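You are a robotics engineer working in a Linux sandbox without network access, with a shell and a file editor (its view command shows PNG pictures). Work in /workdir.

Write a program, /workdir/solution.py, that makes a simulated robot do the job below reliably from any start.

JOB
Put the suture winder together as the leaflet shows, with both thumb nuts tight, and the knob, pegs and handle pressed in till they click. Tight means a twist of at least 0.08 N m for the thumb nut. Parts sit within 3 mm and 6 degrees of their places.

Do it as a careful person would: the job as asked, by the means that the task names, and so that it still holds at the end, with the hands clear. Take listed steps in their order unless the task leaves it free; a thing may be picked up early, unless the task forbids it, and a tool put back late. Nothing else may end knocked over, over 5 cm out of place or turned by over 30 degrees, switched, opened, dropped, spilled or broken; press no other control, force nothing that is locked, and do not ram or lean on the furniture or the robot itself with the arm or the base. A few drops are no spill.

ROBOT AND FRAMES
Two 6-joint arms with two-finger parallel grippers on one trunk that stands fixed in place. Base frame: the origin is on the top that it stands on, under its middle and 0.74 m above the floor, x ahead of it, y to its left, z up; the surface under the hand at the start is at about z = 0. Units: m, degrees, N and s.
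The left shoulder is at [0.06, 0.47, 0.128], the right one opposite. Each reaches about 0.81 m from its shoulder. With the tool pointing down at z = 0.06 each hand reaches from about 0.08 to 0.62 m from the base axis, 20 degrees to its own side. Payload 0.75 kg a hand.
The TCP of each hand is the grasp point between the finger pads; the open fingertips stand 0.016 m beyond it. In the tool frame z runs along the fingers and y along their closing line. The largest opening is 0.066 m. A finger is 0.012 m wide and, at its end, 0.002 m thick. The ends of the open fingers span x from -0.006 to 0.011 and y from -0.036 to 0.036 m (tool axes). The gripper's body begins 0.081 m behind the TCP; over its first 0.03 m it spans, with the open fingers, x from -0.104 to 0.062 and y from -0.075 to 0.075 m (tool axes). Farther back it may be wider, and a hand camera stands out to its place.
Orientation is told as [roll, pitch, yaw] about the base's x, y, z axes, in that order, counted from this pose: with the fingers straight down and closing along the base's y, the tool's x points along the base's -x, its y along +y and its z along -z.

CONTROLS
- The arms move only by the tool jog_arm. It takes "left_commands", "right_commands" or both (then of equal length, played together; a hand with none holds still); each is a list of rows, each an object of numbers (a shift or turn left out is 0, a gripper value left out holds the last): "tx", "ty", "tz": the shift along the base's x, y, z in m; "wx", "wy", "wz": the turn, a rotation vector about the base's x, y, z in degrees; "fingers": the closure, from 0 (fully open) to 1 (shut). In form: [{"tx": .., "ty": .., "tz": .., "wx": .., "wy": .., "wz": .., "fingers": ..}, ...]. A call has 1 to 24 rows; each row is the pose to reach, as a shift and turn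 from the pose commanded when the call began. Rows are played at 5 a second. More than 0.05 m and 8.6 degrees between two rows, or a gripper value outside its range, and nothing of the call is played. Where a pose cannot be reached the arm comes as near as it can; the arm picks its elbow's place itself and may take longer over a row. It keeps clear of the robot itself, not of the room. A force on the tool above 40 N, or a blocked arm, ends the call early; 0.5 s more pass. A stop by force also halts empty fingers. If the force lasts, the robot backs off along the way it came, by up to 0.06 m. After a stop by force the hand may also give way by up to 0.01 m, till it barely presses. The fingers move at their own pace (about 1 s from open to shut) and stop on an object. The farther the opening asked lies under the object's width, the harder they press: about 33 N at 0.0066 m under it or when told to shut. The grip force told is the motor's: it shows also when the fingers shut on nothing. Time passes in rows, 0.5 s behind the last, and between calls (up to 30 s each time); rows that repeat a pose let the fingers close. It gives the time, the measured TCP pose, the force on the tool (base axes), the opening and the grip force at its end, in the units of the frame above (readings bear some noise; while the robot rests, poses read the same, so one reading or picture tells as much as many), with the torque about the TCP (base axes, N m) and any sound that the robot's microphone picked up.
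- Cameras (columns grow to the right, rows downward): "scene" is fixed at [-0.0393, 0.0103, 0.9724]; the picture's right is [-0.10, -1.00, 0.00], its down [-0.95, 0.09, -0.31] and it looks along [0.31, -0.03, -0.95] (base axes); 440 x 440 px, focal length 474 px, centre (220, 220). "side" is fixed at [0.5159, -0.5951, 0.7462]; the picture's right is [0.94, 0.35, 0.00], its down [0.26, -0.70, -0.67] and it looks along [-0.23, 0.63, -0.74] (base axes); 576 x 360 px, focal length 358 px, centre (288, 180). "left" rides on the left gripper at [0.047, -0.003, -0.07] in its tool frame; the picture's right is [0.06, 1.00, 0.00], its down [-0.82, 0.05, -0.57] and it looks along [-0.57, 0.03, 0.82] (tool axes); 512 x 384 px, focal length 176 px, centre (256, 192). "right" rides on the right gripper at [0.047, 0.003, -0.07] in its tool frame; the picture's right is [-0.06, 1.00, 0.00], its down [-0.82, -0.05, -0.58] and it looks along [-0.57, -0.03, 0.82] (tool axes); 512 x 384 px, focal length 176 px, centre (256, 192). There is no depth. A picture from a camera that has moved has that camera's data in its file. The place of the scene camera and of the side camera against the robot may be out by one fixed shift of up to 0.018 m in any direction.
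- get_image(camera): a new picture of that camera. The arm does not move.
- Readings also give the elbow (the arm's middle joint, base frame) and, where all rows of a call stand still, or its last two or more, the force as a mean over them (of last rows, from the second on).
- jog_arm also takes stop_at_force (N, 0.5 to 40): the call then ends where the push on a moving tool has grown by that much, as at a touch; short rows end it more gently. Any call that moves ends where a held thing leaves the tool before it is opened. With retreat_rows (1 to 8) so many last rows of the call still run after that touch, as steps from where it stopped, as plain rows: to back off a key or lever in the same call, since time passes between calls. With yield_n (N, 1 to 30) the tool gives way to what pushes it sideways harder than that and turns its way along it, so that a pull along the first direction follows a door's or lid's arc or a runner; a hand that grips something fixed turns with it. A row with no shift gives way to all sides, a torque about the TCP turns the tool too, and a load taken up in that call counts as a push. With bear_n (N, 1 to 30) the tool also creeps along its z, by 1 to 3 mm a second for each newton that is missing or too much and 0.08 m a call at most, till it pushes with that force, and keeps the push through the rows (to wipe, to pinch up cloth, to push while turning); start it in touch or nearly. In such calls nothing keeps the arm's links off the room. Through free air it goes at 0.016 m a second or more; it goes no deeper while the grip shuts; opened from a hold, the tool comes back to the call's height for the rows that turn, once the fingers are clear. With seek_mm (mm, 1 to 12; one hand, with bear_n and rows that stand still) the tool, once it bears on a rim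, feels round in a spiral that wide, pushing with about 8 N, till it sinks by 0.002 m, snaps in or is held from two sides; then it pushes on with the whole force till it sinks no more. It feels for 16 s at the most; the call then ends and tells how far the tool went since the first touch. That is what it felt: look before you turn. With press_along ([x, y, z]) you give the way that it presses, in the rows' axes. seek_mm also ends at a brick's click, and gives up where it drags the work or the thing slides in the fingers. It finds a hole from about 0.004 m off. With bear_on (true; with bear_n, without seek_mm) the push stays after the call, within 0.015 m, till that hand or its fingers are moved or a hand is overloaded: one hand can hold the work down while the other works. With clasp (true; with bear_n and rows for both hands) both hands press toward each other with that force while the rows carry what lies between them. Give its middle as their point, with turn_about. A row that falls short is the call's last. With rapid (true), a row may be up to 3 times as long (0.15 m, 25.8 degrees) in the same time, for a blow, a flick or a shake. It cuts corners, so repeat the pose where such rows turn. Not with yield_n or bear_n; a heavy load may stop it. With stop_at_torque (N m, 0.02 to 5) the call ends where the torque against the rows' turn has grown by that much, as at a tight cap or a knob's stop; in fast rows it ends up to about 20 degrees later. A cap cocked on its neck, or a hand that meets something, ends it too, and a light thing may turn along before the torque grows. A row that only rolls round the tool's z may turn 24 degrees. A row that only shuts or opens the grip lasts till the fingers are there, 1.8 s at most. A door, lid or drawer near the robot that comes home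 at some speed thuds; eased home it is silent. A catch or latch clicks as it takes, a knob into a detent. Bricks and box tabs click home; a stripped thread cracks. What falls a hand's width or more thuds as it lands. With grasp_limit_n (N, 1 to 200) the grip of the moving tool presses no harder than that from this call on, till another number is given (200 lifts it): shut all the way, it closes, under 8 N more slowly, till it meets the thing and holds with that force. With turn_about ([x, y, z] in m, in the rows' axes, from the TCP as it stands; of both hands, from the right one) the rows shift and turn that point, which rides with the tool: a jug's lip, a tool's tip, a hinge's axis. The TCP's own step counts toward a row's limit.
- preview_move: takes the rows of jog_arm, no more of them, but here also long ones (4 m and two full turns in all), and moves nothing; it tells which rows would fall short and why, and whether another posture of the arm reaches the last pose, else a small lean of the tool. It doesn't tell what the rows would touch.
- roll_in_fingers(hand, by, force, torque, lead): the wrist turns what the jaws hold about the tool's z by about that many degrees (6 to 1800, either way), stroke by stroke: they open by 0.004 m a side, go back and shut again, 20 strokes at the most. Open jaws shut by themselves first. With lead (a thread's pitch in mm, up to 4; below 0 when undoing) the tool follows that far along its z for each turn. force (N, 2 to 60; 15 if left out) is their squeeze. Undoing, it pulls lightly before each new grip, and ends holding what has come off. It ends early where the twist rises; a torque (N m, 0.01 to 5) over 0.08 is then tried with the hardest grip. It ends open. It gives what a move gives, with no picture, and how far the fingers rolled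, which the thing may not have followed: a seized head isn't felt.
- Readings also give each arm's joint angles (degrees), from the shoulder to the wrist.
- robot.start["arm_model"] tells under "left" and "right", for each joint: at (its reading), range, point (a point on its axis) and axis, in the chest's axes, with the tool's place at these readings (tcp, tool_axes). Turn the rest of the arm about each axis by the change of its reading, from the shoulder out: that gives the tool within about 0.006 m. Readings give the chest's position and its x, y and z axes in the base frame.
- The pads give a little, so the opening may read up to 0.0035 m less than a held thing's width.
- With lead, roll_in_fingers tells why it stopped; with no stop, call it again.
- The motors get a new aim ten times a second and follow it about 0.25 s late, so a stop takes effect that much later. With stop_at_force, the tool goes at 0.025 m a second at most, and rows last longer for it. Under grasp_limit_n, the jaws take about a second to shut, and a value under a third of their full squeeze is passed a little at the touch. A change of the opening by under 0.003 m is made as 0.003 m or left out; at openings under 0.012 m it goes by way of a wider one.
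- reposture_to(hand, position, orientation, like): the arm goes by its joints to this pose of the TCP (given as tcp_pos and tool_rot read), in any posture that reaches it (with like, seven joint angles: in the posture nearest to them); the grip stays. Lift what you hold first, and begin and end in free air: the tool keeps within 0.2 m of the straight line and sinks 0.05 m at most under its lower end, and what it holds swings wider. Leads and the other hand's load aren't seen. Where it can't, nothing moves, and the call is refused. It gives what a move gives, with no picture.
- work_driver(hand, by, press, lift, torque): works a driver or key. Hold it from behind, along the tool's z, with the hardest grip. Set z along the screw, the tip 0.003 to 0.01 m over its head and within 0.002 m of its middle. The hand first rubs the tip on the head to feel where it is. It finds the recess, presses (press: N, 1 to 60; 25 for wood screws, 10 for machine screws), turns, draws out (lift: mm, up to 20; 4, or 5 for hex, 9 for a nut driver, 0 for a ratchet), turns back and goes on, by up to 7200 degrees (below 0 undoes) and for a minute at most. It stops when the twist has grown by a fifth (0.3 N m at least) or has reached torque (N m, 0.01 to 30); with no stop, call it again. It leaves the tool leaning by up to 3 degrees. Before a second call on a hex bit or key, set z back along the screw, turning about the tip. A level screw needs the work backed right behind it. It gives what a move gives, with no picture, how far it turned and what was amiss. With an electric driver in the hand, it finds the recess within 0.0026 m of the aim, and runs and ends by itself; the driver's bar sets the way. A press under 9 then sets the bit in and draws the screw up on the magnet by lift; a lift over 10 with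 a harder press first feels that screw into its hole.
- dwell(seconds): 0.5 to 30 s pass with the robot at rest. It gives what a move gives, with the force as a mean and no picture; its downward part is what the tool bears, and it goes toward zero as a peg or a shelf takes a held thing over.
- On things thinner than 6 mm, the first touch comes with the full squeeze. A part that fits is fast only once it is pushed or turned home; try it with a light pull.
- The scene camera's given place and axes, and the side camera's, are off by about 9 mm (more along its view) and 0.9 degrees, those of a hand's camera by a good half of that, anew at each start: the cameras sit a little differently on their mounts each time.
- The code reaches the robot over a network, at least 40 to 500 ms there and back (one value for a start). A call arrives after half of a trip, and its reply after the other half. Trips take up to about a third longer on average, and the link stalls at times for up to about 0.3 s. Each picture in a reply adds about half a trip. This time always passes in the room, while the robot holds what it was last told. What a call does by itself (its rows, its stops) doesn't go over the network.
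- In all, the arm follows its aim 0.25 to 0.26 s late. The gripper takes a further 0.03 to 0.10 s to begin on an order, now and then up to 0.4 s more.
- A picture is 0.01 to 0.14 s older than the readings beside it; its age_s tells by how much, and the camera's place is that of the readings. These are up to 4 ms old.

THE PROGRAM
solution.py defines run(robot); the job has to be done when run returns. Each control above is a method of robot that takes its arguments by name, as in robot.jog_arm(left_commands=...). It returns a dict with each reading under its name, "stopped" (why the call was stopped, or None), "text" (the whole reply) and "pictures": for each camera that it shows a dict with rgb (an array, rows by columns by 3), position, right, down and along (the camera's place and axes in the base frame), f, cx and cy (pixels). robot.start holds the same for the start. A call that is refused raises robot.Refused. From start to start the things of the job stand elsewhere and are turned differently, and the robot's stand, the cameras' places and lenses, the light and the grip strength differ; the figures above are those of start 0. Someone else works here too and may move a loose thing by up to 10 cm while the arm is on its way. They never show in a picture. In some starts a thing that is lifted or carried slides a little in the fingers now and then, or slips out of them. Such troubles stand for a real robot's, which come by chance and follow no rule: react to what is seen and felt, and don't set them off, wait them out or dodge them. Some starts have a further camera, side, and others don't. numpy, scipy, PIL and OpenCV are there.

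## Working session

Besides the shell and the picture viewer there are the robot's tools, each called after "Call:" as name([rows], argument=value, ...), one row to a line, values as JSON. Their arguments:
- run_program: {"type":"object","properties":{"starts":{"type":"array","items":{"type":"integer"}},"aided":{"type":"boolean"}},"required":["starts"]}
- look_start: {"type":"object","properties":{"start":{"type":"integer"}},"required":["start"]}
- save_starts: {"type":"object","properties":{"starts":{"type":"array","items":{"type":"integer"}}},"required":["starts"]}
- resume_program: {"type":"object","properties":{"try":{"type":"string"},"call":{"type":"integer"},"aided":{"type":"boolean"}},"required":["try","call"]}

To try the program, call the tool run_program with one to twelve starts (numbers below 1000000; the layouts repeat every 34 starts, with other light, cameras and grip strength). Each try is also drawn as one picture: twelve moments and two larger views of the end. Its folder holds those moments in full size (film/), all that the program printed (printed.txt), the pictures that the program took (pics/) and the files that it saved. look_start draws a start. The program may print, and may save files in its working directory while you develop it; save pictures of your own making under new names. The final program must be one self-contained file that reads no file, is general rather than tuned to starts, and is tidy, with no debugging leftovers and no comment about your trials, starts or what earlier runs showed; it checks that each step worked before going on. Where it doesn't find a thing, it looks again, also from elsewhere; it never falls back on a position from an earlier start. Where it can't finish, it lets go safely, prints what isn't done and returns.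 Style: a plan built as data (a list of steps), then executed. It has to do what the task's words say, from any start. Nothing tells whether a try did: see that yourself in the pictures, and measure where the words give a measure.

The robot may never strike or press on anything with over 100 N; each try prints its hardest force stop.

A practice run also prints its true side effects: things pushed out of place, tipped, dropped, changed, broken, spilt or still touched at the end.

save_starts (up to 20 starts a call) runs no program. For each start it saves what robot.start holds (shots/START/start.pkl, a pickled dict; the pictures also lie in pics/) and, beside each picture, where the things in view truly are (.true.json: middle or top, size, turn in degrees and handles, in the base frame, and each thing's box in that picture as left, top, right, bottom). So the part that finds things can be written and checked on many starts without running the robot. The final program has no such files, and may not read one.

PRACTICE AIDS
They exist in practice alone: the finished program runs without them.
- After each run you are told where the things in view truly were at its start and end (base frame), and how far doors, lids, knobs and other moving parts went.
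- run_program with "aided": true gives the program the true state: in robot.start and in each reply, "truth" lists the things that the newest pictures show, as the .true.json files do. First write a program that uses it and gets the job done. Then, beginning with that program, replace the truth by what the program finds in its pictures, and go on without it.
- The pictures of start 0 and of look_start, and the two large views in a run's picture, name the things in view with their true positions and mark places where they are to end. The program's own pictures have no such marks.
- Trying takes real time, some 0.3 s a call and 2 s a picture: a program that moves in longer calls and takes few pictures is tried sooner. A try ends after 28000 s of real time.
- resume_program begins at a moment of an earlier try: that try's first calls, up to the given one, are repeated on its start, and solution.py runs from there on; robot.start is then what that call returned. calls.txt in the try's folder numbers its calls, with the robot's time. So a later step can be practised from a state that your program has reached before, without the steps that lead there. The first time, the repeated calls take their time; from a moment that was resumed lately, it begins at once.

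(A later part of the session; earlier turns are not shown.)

Call:
run_program(starts=[4,5,9,14,6,7,11,15,17,23,26,0], aided=true)

```text
start 4: the program ran to its end; ended at 933 s after 572 calls; force stops 0; side effects: none; picture: runs/030_start4/film.png
truly, at the start (base frame, m): winder base middle [0.406, -0.024, 0.04], turned -101.0 degrees; yellow line reel middle [0.433, 0.325, 0.055], turned -43.0 degrees; reel axle middle [0.341, 0.338, 0.022], turned -163.0 degrees; guide roller middle [0.211, -0.061, 0.01], turned -115.0 degrees; winding wheel middle [0.47, -0.319, 0.014], turned 48.0 degrees; crank wheel middle [0.183, -0.142, 0.014], turned 73.0 degrees; axle knob middle [0.352, 0.264, 0.022], turned -172.0 degrees; thumb nut middle [0.193, -0.279, 0.006], turned 41.0 degrees; thumb nut middle [0.143, 0.025, 0.006], turned 125.0 degrees; winding peg middle [0.316, -0.267, 0.038], turned -91.0 degrees; winding peg middle [0.315, -0.312, 0.038], turned -91.0 degrees; crank handle middle [0.247, -0.307, 0.008], turned 131.0 degrees; peg block middle [0.315, -0.312, 0.009], turned -91.0 degrees; spool rest middle [0.394, 0.32, 0.017], turned -82.0 degrees; leaflet middle [0.632, -0.015, 0.133], turned -90.0 degrees
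truly, at the end (base frame, m): winder base middle [0.406, -0.024, 0.04], turned -101.0 degrees; yellow line reel middle [0.448, 0.057, 0.061], turned -11.0 degrees; reel axle middle [0.447, 0.059, 0.066], turned -11.0 degrees; guide roller middle [0.366, 0.074, 0.062], turned 76.0 degrees; winding wheel middle [0.366, -0.046, 0.032], turned -101.0 degrees; crank wheel middle [0.4, -0.116, 0.032], turned -102.0 degrees; axle knob middle [0.442, 0.03, 0.066], turned -11.0 degrees; thumb nut middle [0.366, -0.046, 0.053], turned -93.0 degrees; thumb nut middle [0.4, -0.117, 0.053], turned -44.0 degrees; winding peg middle [0.371, -0.017, 0.052], turned -93.0 degrees; winding peg middle [0.361, -0.074, 0.052], turned -45.0 degrees; crank handle middle [0.394, -0.141, 0.043], turned -74.0 degrees; peg block middle [0.314, -0.312, 0.009], turned -90.0 degrees; spool rest middle [0.394, 0.32, 0.017], turned -82.0 degrees
calls 572 shots 123 real 654 cpu 67

start 5: the program ran to its end; ended at 970 s after 616 calls; force stops 0; side effects: none; picture: runs/030_start5/film.png
truly, at the start (base frame, m): winder base middle [0.255, -0.032, 0.04], turned 102.0 degrees; yellow line reel middle [0.286, 0.266, 0.055], turned -33.0 degrees; reel axle middle [0.193, 0.262, 0.022], turned -153.0 degrees; guide roller middle [0.406, 0.091, 0.01], turned 26.0 degrees; winding wheel middle [0.448, -0.04, 0.014], turned -171.0 degrees; crank wheel middle [0.428, -0.44, 0.014], turned -161.0 degrees; axle knob middle [0.218, 0.192, 0.022], turned -162.0 degrees; thumb nut middle [0.157, -0.249, 0.006], turned 17.0 degrees; thumb nut middle [0.573, -0.257, 0.006], turned 37.0 degrees; winding peg middle [0.429, -0.26, 0.038], turned -70.0 degrees; crank handle middle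 [0.268, -0.295, 0.008], turned -64.0 degrees; spool rest middle [0.248, 0.254, 0.017], turned -72.0 degrees; peg block middle [0.444, -0.303, 0.009], turned -70.0 degrees; leaflet middle [0.632, -0.015, 0.133], turned -90.0 degrees
truly, at the end (base frame, m): winder base middle [0.255, -0.032, 0.04], turned 102.0 degrees; yellow line reel middle [0.249, -0.123, 0.061], turned -168.0 degrees; reel axle middle [0.25, -0.125, 0.066], turned -168.0 degrees; guide roller middle [0.331, -0.105, 0.062], turned 90.0 degrees; winding wheel middle [0.283, 0.005, 0.032], turned -76.0 degrees; crank wheel middle [0.224, 0.055, 0.032], turned 100.0 degrees; axle knob middle [0.244, -0.096, 0.066], turned -168.0 degrees; thumb nut middle [0.283, 0.005, 0.053], turned -111.0 degrees; thumb nut middle [0.224, 0.055, 0.053], turned 107.0 degrees; winding peg middle [0.29, -0.023, 0.052], turned 37.0 degrees; winding peg middle [0.276, 0.033, 0.052], turned 111.0 degrees; crank handle middle [0.22, 0.08, 0.043], turned 142.0 degrees; spool rest middle [0.25, 0.254, 0.017], turned -71.0 degrees; peg block middle [0.441, -0.305, 0.009], turned -70.0 degrees
calls 616 shots 128 real 656 cpu 69

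start 9: the program ran to its end; ended at 949 s after 535 calls; force stops 1, the hardest at 40 N; side effects: none; picture: runs/030_start9/film.png
truly, at the start (base frame, m): winder base middle [0.31, 0.021, 0.04], turned -11.0 degrees; yellow line reel middle [0.431, 0.291, 0.055], turned -73.0 degrees; reel axle middle [0.356, 0.348, 0.022], turned 167.0 degrees; guide roller middle [0.112, 0.085, 0.01], turned 49.0 degrees; winding wheel middle [0.396, -0.191, 0.014], turned 148.0 degrees; crank wheel middle [0.398, -0.405, 0.014], turned 94.0 degrees; axle knob middle [0.33, 0.278, 0.022], turned 158.0 degrees; thumb nut middle [0.193, -0.17, 0.006], turned -1.0 degrees; thumb nut middle [0.287, -0.131, 0.006], turned 35.0 degrees; winding peg middle [0.267, -0.23, 0.038], turned -105.0 degrees; winding peg middle [0.255, -0.274, 0.038], turned -105.0 degrees; crank handle middle [0.032, -0.163, 0.008], turned 119.0 degrees; peg block middle [0.255, -0.274, 0.009], turned -105.0 degrees; spool rest middle [0.394, 0.306, 0.017], turned -112.0 degrees; leaflet middle [0.629, -0.021, 0.133], turned -89.0 degrees
truly, at the end (base frame, m): winder base middle [0.31, 0.021, 0.04], turned -11.0 degrees; yellow line reel middle [0.231, 0.062, 0.061], turned -101.0 degrees; reel axle middle [0.229, 0.063, 0.066], turned -101.0 degrees; guide roller middle [0.213, -0.019, 0.062], turned -122.0 degrees; winding wheel middle [0.333, -0.019, 0.032], turned -11.0 degrees; crank wheel middle [0.403, 0.015, 0.032], turned -9.0 degrees; axle knob middle [0.258, 0.058, 0.066], turned -101.0 degrees; thumb nut middle [0.403, 0.015, 0.053], turned -139.0 degrees; thumb nut middle [0.333, -0.019, 0.053], turned -48.0 degrees; winding peg middle [0.362, -0.025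, 0.052], turned 169.0 degrees; winding peg middle [0.305, -0.014, 0.052], turned 19.0 degrees; crank handle middle [0.428, 0.011, 0.043], turned -51.0 degrees; peg block middle [0.254, -0.274, 0.009], turned -105.0 degrees; spool rest middle [0.395, 0.306, 0.017], turned -111.0 degrees
calls 535 shots 116 real 655 cpu 50

start 14: the program ran to its end; ended at 1011 s after 583 calls; force stops 0; side effects: none; picture: runs/030_start14/film.png
truly, at the start (base frame, m): winder base middle [0.283, -0.052, 0.04], turned 7.0 degrees; yellow line reel middle [0.419, 0.21, 0.055], turned -75.0 degrees; reel axle middle [0.348, 0.27, 0.022], turned 165.0 degrees; guide roller middle [0.396, 0.369, 0.01], turned 175.0 degrees; winding wheel middle [0.426, -0.246, 0.014], turned -106.0 degrees; crank wheel middle [0.129, -0.267, 0.014], turned 12.0 degrees; axle knob middle [0.318, 0.202, 0.022], turned 156.0 degrees; thumb nut middle [0.315, -0.191, 0.006], turned -142.0 degrees; winding peg middle [0.313, -0.258, 0.038], turned -90.0 degrees; winding peg middle [0.312, -0.303, 0.038], turned -90.0 degrees; crank handle middle [0.19, -0.386, 0.008], turned -75.0 degrees; spool rest middle [0.383, 0.227, 0.017], turned -114.0 degrees; leaflet middle [0.62, -0.018, 0.133], turned -90.0 degrees; peg block middle [0.312, -0.303, 0.009], turned -90.0 degrees
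truly, at the end (base frame, m): winder base middle [0.283, -0.052, 0.04], turned 7.0 degrees; yellow line reel middle [0.194, -0.039, 0.061], turned -83.0 degrees; reel axle middle [0.192, -0.038, 0.066], turned 97.0 degrees; guide roller middle [0.203, -0.121, 0.062], turned -79.0 degrees; winding wheel middle [0.317, -0.083, 0.032], turned 7.0 degrees; crank wheel middle [0.374, -0.029, 0.032], turned 9.0 degrees; axle knob middle [0.222, -0.035, 0.066], turned -83.0 degrees; thumb nut middle [0.317, -0.083, 0.053], turned 71.0 degrees; thumb nut middle [0.374, -0.029, 0.053], turned -39.0 degrees; winding peg middle [0.345, -0.08, 0.052], turned -136.0 degrees; winding peg middle [0.288, -0.087, 0.052], turned -12.0 degrees; crank handle middle [0.398, -0.025, 0.043], turned -62.0 degrees; peg block middle [0.313, -0.304, 0.009], turned -90.0 degrees; spool rest middle [0.383, 0.227, 0.017], turned -114.0 degrees
Mishap with the second nut: the second nut isn't where it was seen.
calls 583 shots 125 real 694 cpu 74

start 6: the program ran to its end; ended at 1163 s after 596 calls; force stops 0; side effects: none; picture: runs/030_start6/film.png
truly, at the start (base frame, m): winder base middle [0.35, -0.018, 0.04], turned -73.0 degrees; yellow line reel middle [0.399, 0.28, 0.055], turned -66.0 degrees; reel axle middle [0.319, 0.328, 0.022], turned 174.0 degrees; guide roller middle [0.18, 0.187, 0.01], turned 55.0 degrees; winding wheel middle [0.104, -0.022, 0.014], turned -177.0 degrees; crank wheel middle [0.07, -0.235, 0.014], turned -145.0 degrees; axle knob middle [0.301, 0.255, 0.022], turned 165.0 degrees; thumb nut middle [0.517, -0.293, 0.006], turned -159.0 degrees; thumb nut middle [0.461, -0.466, 0.006], turned 48.0 degrees; winding peg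 middle [0.363, -0.246, 0.038], turned -98.0 degrees; winding peg middle [0.356, -0.291, 0.038], turned -98.0 degrees; crank handle middle [0.204, -0.278, 0.008], turned 142.0 degrees; spool rest middle [0.361, 0.29, 0.017], turned -105.0 degrees; leaflet middle [0.611, -0.029, 0.133], turned -90.0 degrees; peg block middle [0.356, -0.291, 0.009], turned -98.0 degrees
truly, at the end (base frame, m): winder base middle [0.349, -0.018, 0.04], turned -74.0 degrees; yellow line reel middle [0.348, 0.072, 0.061], turned -163.0 degrees; reel axle middle [0.348, 0.074, 0.066], turned -164.0 degrees; guide roller middle [0.269, 0.049, 0.062], turned 142.0 degrees; winding wheel middle [0.324, -0.057, 0.032], turned 107.0 degrees; crank wheel middle [0.387, -0.104, 0.032], turned -73.0 degrees; axle knob middle [0.356, 0.046, 0.066], turned 16.0 degrees; thumb nut middle [0.324, -0.057, 0.053], turned -124.0 degrees; thumb nut middle [0.387, -0.104, 0.053], turned -66.0 degrees; winding peg middle [0.316, -0.029, 0.052], turned -41.0 degrees; winding peg middle [0.333, -0.084, 0.052], turned -33.0 degrees; crank handle middle [0.394, -0.128, 0.043], turned -47.0 degrees; peg block middle [0.354, -0.291, 0.009], turned -97.0 degrees; spool rest middle [0.361, 0.29, 0.017], turned -105.0 degrees
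calls 596 shots 123 real 720 cpu 66

start 7: the program ran to its end; ended at 1130 s after 615 calls; force stops 0; side effects: none; picture: runs/030_start7/film.png
truly, at the start (base frame, m): winder base middle [0.233, 0.009, 0.04], turned 169.0 degrees; yellow line reel middle [0.291, 0.284, 0.055], turned -31.0 degrees; reel axle middle [0.198, 0.277, 0.022], turned -151.0 degrees; guide roller middle [0.424, -0.024, 0.01], turned -88.0 degrees; winding wheel middle [0.564, -0.346, 0.014], turned 60.0 degrees; crank wheel middle [0.385, -0.425, 0.014], turned 135.0 degrees; axle knob middle [0.225, 0.207, 0.022], turned -160.0 degrees; thumb nut middle [0.275, -0.21, 0.006], turned 160.0 degrees; thumb nut middle [0.287, -0.159, 0.006], turned -104.0 degrees; winding peg middle [0.369, -0.172, 0.038], turned -79.0 degrees; winding peg middle [0.377, -0.216, 0.038], turned -79.0 degrees; crank handle middle [0.207, -0.279, 0.008], turned -136.0 degrees; peg block middle [0.377, -0.216, 0.009], turned -79.0 degrees; spool rest middle [0.254, 0.27, 0.017], turned -70.0 degrees; leaflet middle [0.611, -0.026, 0.133], turned -95.0 degrees
truly, at the end (base frame, m): winder base middle [0.233, 0.013, 0.04], turned 168.0 degrees; yellow line reel middle [0.313, -0.029, 0.061], turned -103.0 degrees; reel axle middle [0.315, -0.031, 0.066], turned -102.0 degrees; guide roller middle [0.331, 0.051, 0.062], turned -100.0 degrees; winding wheel middle [0.211, 0.053, 0.032], turned -13.0 degrees; crank wheel middle [0.14, 0.02, 0.032], turned 168.0 degrees; axle knob middle [0.286, -0.024, 0.066], turned -102.0 degrees; thumb nut middle [0.211, 0.053, 0.053], turned 91.0 degrees; thumb nut middle [0.14, 0.02, 0.053], turned -160.0 degrees; winding peg middle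 [0.239, 0.047, 0.052], turned -27.0 degrees; winding peg middle [0.182, 0.06, 0.052], turned 92.0 degrees; crank handle middle [0.207, -0.279, 0.008], turned -136.0 degrees; spool rest middle [0.251, 0.27, 0.017], turned -68.0 degrees; peg block middle [0.377, -0.217, 0.009], turned -79.0 degrees
Mishap with the first nut: the fingers didn't shut squarely on the first nut.
Mishap with the handle: no hand can take the handle where it lies.
Mishap with the handle: no hand can take the handle where it lies.
Mishap with the handle: no hand can take the handle where it lies.
Mishap with the handle: no hand can take the handle where it lies.
Giving (dev goes on): the handle won't go into its place
calls 615 shots 118 real 679 cpu 59

start 11: the program ran to its end; ended at 1035 s after 561 calls; force stops 0; side effects: none; picture: runs/030_start11/film.png
truly, at the start (base frame, m): winder base middle [0.268, 0.051, 0.04], turned 9.0 degrees; yellow line reel middle [0.394, 0.301, 0.055], turned -36.0 degrees; reel axle middle [0.3, 0.302, 0.022], turned -156.0 degrees; guide roller middle [0.286, -0.143, 0.01], turned 89.0 degrees; winding wheel middle [0.463, -0.262, 0.014], turned -63.0 degrees; crank wheel middle [0.208, -0.356, 0.014], turned -108.0 degrees; axle knob middle [0.321, 0.231, 0.022], turned -165.0 degrees; thumb nut middle [0.354, -0.157, 0.006], turned 78.0 degrees; thumb nut middle [0.157, -0.193, 0.006], turned 37.0 degrees; winding peg middle [0.318, -0.298, 0.038], turned -87.0 degrees; winding peg middle [0.32, -0.343, 0.038], turned -87.0 degrees; crank handle middle [0.437, -0.096, 0.008], turned 51.0 degrees; peg block middle [0.32, -0.343, 0.009], turned -87.0 degrees; spool rest middle [0.355, 0.291, 0.017], turned -75.0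 degrees; leaflet middle [0.632, -0.015, 0.133], turned -90.0 degrees
truly, at the end (base frame, m): winder base middle [0.268, 0.051, 0.04], turned 9.0 degrees; yellow line reel middle [0.178, 0.061, 0.061], turned -81.0 degrees; reel axle middle [0.176, 0.062, 0.066], turned -81.0 degrees; guide roller middle [0.191, -0.021, 0.062], turned 139.0 degrees; winding wheel middle [0.304, 0.021, 0.032], turned 10.0 degrees; crank wheel middle [0.357, 0.078, 0.032], turned 8.0 degrees; axle knob middle [0.205, 0.066, 0.066], turned -81.0 degrees; thumb nut middle [0.303, 0.021, 0.053], turned -98.0 degrees; thumb nut middle [0.357, 0.078, 0.053], turned 172.0 degrees; winding peg middle [0.332, 0.027, 0.052], turned 29.0 degrees; winding peg middle [0.276, 0.016, 0.052], turned 79.0 degrees; crank handle middle [0.382, 0.081, 0.043], turned 45.0 degrees; peg block middle [0.319, -0.343, 0.009], turned -87.0 degrees; spool rest middle [0.355, 0.291, 0.017], turned -75.0 degrees
Mishap with the winding wheel: the winding wheel isn't where it was seen.
calls 561 shots 116 real 638 cpu 51

start 15: the program ran to its end; ended at 1023 s after 600 calls; force stops 0; side effects: none; picture: runs/030_start15/film.png
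truly, at the start (base frame, m): winder base middle [0.356, 0.032, 0.04], turned 165.0 degrees; yellow line reel middle [0.46, 0.31, 0.055], turned -47.0 degrees; reel axle middle [0.369, 0.329, 0.022], turned -167.0 degrees; guide roller middle [0.141, -0.029, 0.01], turned -57.0 degrees; winding wheel middle [0.544, -0.322, 0.014], turned -28.0 degrees; crank wheel middle [0.433, -0.361, 0.014], turned 97.0 degrees; axle knob middle [0.375, 0.255, 0.022], turned -176.0 degrees; thumb nut middle [0.355, -0.423, 0.006], turned 173.0 degrees; thumb nut middle [0.123, -0.143, 0.006], turned 160.0 degrees; winding peg middle [0.36, -0.136, 0.038], turned -115.0 degrees; winding peg middle [0.341, -0.176, 0.038], turned -115.0 degrees; crank handle middle [0.453, -0.225, 0.008], turned 149.0 degrees; peg block middle [0.341, -0.176, 0.009], turned -115.0 degrees; spool rest middle [0.42, 0.307, 0.017], turned -86.0 degrees; leaflet middle [0.632, -0.015, 0.133], turned -90.0 degrees
truly, at the end (base frame, m): winder base middle [0.356, 0.032, 0.04], turned 165.0 degrees; yellow line reel middle [0.432, -0.015, 0.061], turned -105.0 degrees; reel axle middle [0.435, -0.015, 0.066], turned 75.0 degrees; guide roller middle [0.456, 0.065, 0.062], turned -13.0 degrees; winding wheel middle [0.336, 0.074, 0.032], turned -16.0 degrees; crank wheel middle [0.264, 0.045, 0.032], turned 167.0 degrees; axle knob middle [0.406, -0.007, 0.066], turned -105.0 degrees; thumb nut middle [0.336, 0.074, 0.053], turned -28.0 degrees; thumb nut middle [0.264, 0.045, 0.053], turned -45.0 degrees; winding peg middle [0.308, 0.082, 0.052], turned -29.0 degrees; winding peg middle [0.363, 0.066, 0.052], turned 4.0 degrees; crank handle middle [0.24, 0.051, 0.043], turned -155.0 degrees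; spool rest middle [0.419, 0.307, 0.017], turned -86.0 degrees; peg block middle [0.341, -0.176, 0.009], turned -115.0 degrees
Mishap with the roller: the roller sticks.
calls 600 shots 121 real 699 cpu 65

start 17: the program ran to its end; ended at 1064 s after 603 calls; force stops 0; side effects: none; picture: runs/030_start17/film.png
truly, at the start (base frame, m): winder base middle [0.263, -0.04, 0.04], turned 7.0 degrees; yellow line reel middle [0.367, 0.22, 0.055], turned -47.0 degrees; reel axle middle [0.275, 0.239, 0.022], turned -167.0 degrees; guide roller middle [0.446, -0.038, 0.01], turned 171.0 degrees; winding wheel middle [0.391, -0.205, 0.014], turned -166.0 degrees; crank wheel middle [0.077, -0.253, 0.014], turned 20.0 degrees; axle knob middle [0.282, 0.165, 0.022], turned -176.0 degrees; thumb nut middle [0.341, -0.293, 0.006], turned -90.0 degrees; thumb nut middle [0.198, -0.234, 0.006], turned -140.0 degrees; winding peg middle [0.262, -0.263, 0.038], turned -93.0 degrees; winding peg middle [0.26, -0.308, 0.038], turned -93.0 degrees; crank handle middle [0.537, -0.283, 0.008], turned -37.0 degrees; peg block middle [0.26, -0.308, 0.009], turned -93.0 degrees; spool rest middle [0.327, 0.217, 0.017], turned -86.0 degrees; leaflet middle [0.582, -0.015, 0.133], turned -90.0 degrees
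truly, at the end (base frame, m): winder base middle [0.263, -0.041, 0.04], turned 7.0 degrees; yellow line reel middle [0.173, -0.028, 0.061], turned -83.0 degrees; reel axle middle [0.171, -0.027, 0.066], turned -83.0 degrees; guide roller middle [0.182, -0.109, 0.062], turned -101.0 degrees; winding wheel middle [0.296, -0.072, 0.032], turned 8.0 degrees; crank wheel middle [0.353, -0.019, 0.032], turned 9.0 degrees; axle knob middle [0.2, -0.023, 0.066], turned -83.0 degrees; thumb nut middle [0.353, -0.019, 0.053], turned 175.0 degrees; thumb nut middle [0.297, -0.072, 0.053], turned -70.0 degrees; winding peg middle [0.267, -0.076, 0.052], turned -11.0 degrees; winding peg middle [0.324, -0.069, 0.052], turned -143.0 degrees; crank handle middle [0.377, -0.015, 0.043], turned -63.0 degrees; peg block middle [0.257, -0.308, 0.009], turned -92.0 degrees; spool rest middle [0.328, 0.217, 0.017], turned -86.0 degrees
Mishap with the second nut: the fingers didn't shut squarely on the second nut.
calls 603 shots 128 real 653 cpu 58

start 23: the program ran to its end; ended at 1267 s after 661 calls; force stops 0; side effects: none; picture: runs/030_start23/film.png
truly, at the start (base frame, m): winder base middle [0.409, 0.019, 0.04], turned 86.0 degrees; yellow line reel middle [0.424, 0.314, 0.055], turned -53.0 degrees; reel axle middle [0.335, 0.344, 0.022], turned -173.0 degrees; guide roller middle [0.269, -0.053, 0.01], turned -43.0 degrees; winding wheel middle [0.48, -0.238, 0.014], turned -90.0 degrees; crank wheel middle [0.582, -0.308, 0.014], turned 165.0 degrees; axle knob middle [0.334, 0.269, 0.022], turned 178.0 degrees; thumb nut middle [0.323, -0.175, 0.006], turned 103.0 degrees; thumb nut middle [0.166, -0.008, 0.006], turned 70.0 degrees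; winding peg middle [0.388, -0.295, 0.038], turned -116.0 degrees; winding peg middle [0.369, -0.336, 0.038], turned -116.0 degrees; crank handle middle [0.223, -0.293, 0.008], turned -9.0 degrees; spool rest middle [0.384, 0.316, 0.017], turned -92.0 degrees; peg block middle [0.369, -0.336, 0.009], turned -116.0 degrees; leaflet middle [0.634, -0.014, 0.133], turned -90.0 degrees
truly, at the end (base frame, m): winder base middle [0.409, 0.019, 0.04], turned 86.0 degrees; yellow line reel middle [0.379, -0.065, 0.061], turned -4.0 degrees; reel axle middle [0.378, -0.067, 0.066], turned -4.0 degrees; guide roller middle [0.461, -0.073, 0.062], turned -36.0 degrees; winding wheel middle [0.446, 0.047, 0.032], turned -94.0 degrees; crank wheel middle [0.404, 0.112, 0.032], turned 86.0 degrees; axle knob middle [0.38, -0.038, 0.066], turned 176.0 degrees; thumb nut middle [0.446, 0.046, 0.053], turned 40.0 degrees; thumb nut middle [0.403, 0.112, 0.053], turned -117.0 degrees; winding peg middle [0.448, 0.076, 0.052], turned -42.0 degrees; winding peg middle [0.444, 0.017, 0.052], turned 131.0 degrees; crank handle middle [0.405, 0.137, 0.043], turned 51.0 degrees; peg block middle [0.369, -0.335, 0.009], turned -115.0 degrees; spool rest middle [0.385, 0.316, 0.017], turned -92.0 degrees
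Mishap with the second nut: the second nut isn't where it was seen.
calls 661 shots 133 real 787 cpu 69

start 26: the program ran to its end; ended at 1217 s after 715 calls; force stops 0; side effects: none; picture: runs/030_start26/film.png
truly, at the start (base frame, m): winder base middle [0.412, -0.048, 0.04], turned 86.0 degrees; yellow line reel middle [0.422, 0.292, 0.055], turned -86.0 degrees; reel axle middle [0.363, 0.365, 0.022], turned 154.0 degrees; guide roller middle [0.235, -0.052, 0.01], turned -63.0 degrees; winding wheel middle [0.235, -0.202, 0.014], turned 154.0 degrees; crank wheel middle [0.442, -0.479, 0.014], turned 33.0 degrees; axle knob middle [0.321, 0.303, 0.022], turned 145.0 degrees; thumb nut middle [0.429, -0.251, 0.006], turned -91.0 degrees; thumb nut middle [0.551, -0.266, 0.006], turned -145.0 degrees; winding peg middle [0.339, -0.244, 0.038], turned -73.0 degrees; winding peg middle [0.353, -0.287, 0.038], turned -73.0 degrees; crank handle middle [0.174, -0.035, 0.008], turned -53.0 degrees; peg block middle [0.353, -0.287, 0.009], turned -73.0 degrees; spool rest middle [0.389, 0.315, 0.017], turned -125.0 degrees; leaflet middle [0.632, -0.015, 0.133], turned -90.0 degrees
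truly, at the end (base frame, m): winder base middle [0.412, -0.048, 0.04], turned 86.0 degrees; yellow line reel middle [0.38, -0.133, 0.061], turned 176.0 degrees; reel axle middle [0.381, -0.135, 0.066], turned 176.0 degrees; guide roller middle [0.464, -0.14, 0.062], turned 123.0 degrees; winding wheel middle [0.449, -0.02, 0.032], turned -95.0 degrees; crank wheel middle [0.407, 0.045, 0.032], turned 86.0 degrees; axle knob middle [0.383, -0.105, 0.066], turned -4.0 degrees; thumb nut middle [0.449, -0.02, 0.053], turned -24.0 degrees; thumb nut middle [0.407, 0.045, 0.053], turned 169.0 degrees; winding peg middle [0.446, -0.049, 0.052], turned -158.0 degrees; winding peg middle [0.352, -0.287, 0.038], turned -72.0 degrees; crank handle middle [0.409, 0.07, 0.043], turned 74.0 degrees; peg block middle [0.352, -0.287, 0.009], turned -72.0 degrees; spool rest middle [0.39, 0.315, 0.017], turned -125.0 degrees
Mishap with the first nut: the first nut isn't where it was seen.
Mishap with the first peg: no hand can take the first peg where it lies.
Mishap with the first peg: no hand can take the first peg where it lies.
Mishap with the first peg: no hand can take the first peg where it lies.
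Mishap with the first peg: no hand can take the first peg where it lies.
Giving (dev goes on): the first peg won't go into its place
calls 715 shots 128 real 814 cpu 156

start 0: the program ran to its end; ended at 1075 s after 620 calls; force stops 0; side effects: none; picture: runs/030_start0/film.png
truly, at the start (base frame, m): winder base middle [0.284, 0.02, 0.04], turned -157.0 degrees; yellow line reel middle [0.413, 0.284, 0.055], turned -42.0 degrees; reel axle middle [0.32, 0.295, 0.022], turned -162.0 degrees; guide roller middle [0.21, 0.256, 0.01], turned 73.0 degrees; winding wheel middle [0.402, -0.301, 0.014], turned -75.0 degrees; crank wheel middle [0.21, -0.365, 0.014], turned -91.0 degrees; axle knob middle [0.333, 0.221, 0.022], turned -171.0 degrees; thumb nut middle [0.139, -0.276, 0.006], turned 112.0 degrees; thumb nut middle [0.406, -0.205, 0.006], turned 65.0 degrees; winding peg middle [0.307, -0.191, 0.038], turned -93.0 degrees; winding peg middle [0.304, -0.236, 0.038], turned -93.0 degrees; crank handle middle [0.226, -0.227, 0.008], turned 171.0 degrees; spool rest middle [0.374, 0.277, 0.017], turned -81.0 degrees; peg block middle [0.304, -0.236, 0.009], turned -93.0 degrees; leaflet middle [0.631, -0.013, 0.133], turned -90.0 degrees
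truly, at the end (base frame, m): winder base middle [0.284, 0.02, 0.04], turned -157.0 degrees; yellow line reel middle [0.373, 0.032, 0.061], turned 113.0 degrees; reel axle middle [0.375, 0.031, 0.066], turned -67.0 degrees; guide roller middle [0.342, 0.107, 0.062], turned 46.0 degrees; winding wheel middle [0.242, 0.04, 0.032], turned -155.0 degrees; crank wheel middle [0.204, -0.027, 0.032], turned -155.0 degrees; axle knob middle [0.348, 0.02, 0.066], turned 113.0 degrees; thumb nut middle [0.204, -0.028, 0.053], turned -73.0 degrees; thumb nut middle [0.243, 0.04, 0.053], turned -44.0 degrees; winding peg middle [0.269, 0.052, 0.052], turned 64.0 degrees; winding peg middle [0.303, -0.238, 0.038], turned -92.0 degrees; crank handle middle [0.181, -0.038, 0.043], turned -147.0 degrees; spool rest middle [0.374, 0.277, 0.017], turned -81.0 degrees; peg block middle [0.303, -0.238, 0.009], turned -92.0 degrees
Mishap with the knob: the knob doesn't click.
Mishap with the first peg: no hand can take the first peg where it lies.
Mishap with the first peg: no hand can take the first peg where it lies.
Mishap with the first peg: no hand can take the first peg where it lies.
Mishap with the first peg: no hand can take the first peg where it lies.
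Giving (dev goes on): the first peg won't go into its place
calls 620 shots 122 real 812 cpu 166
```

```bash
cd /workdir; ls; wc -l src/*.py
```

```text
dev
pics
runs
shots
solution.py
src
start0
tmp
tools
    30 src/a2_paint.py
   132 src/a_geom.py
   175 src/b_shape.py
   192 src/c_vision.py
   125 src/d_parts.py
   121 src/e_kin.py
   107 src/f_belief.py
   239 src/g_arm.py
   314 src/h2_find.py
   132 src/h3_eyes.py
   253 src/h_world.py
   141 src/i_grip.py
   540 src/j_skill.py
    46 src/k_plan.py
  2547 total
```

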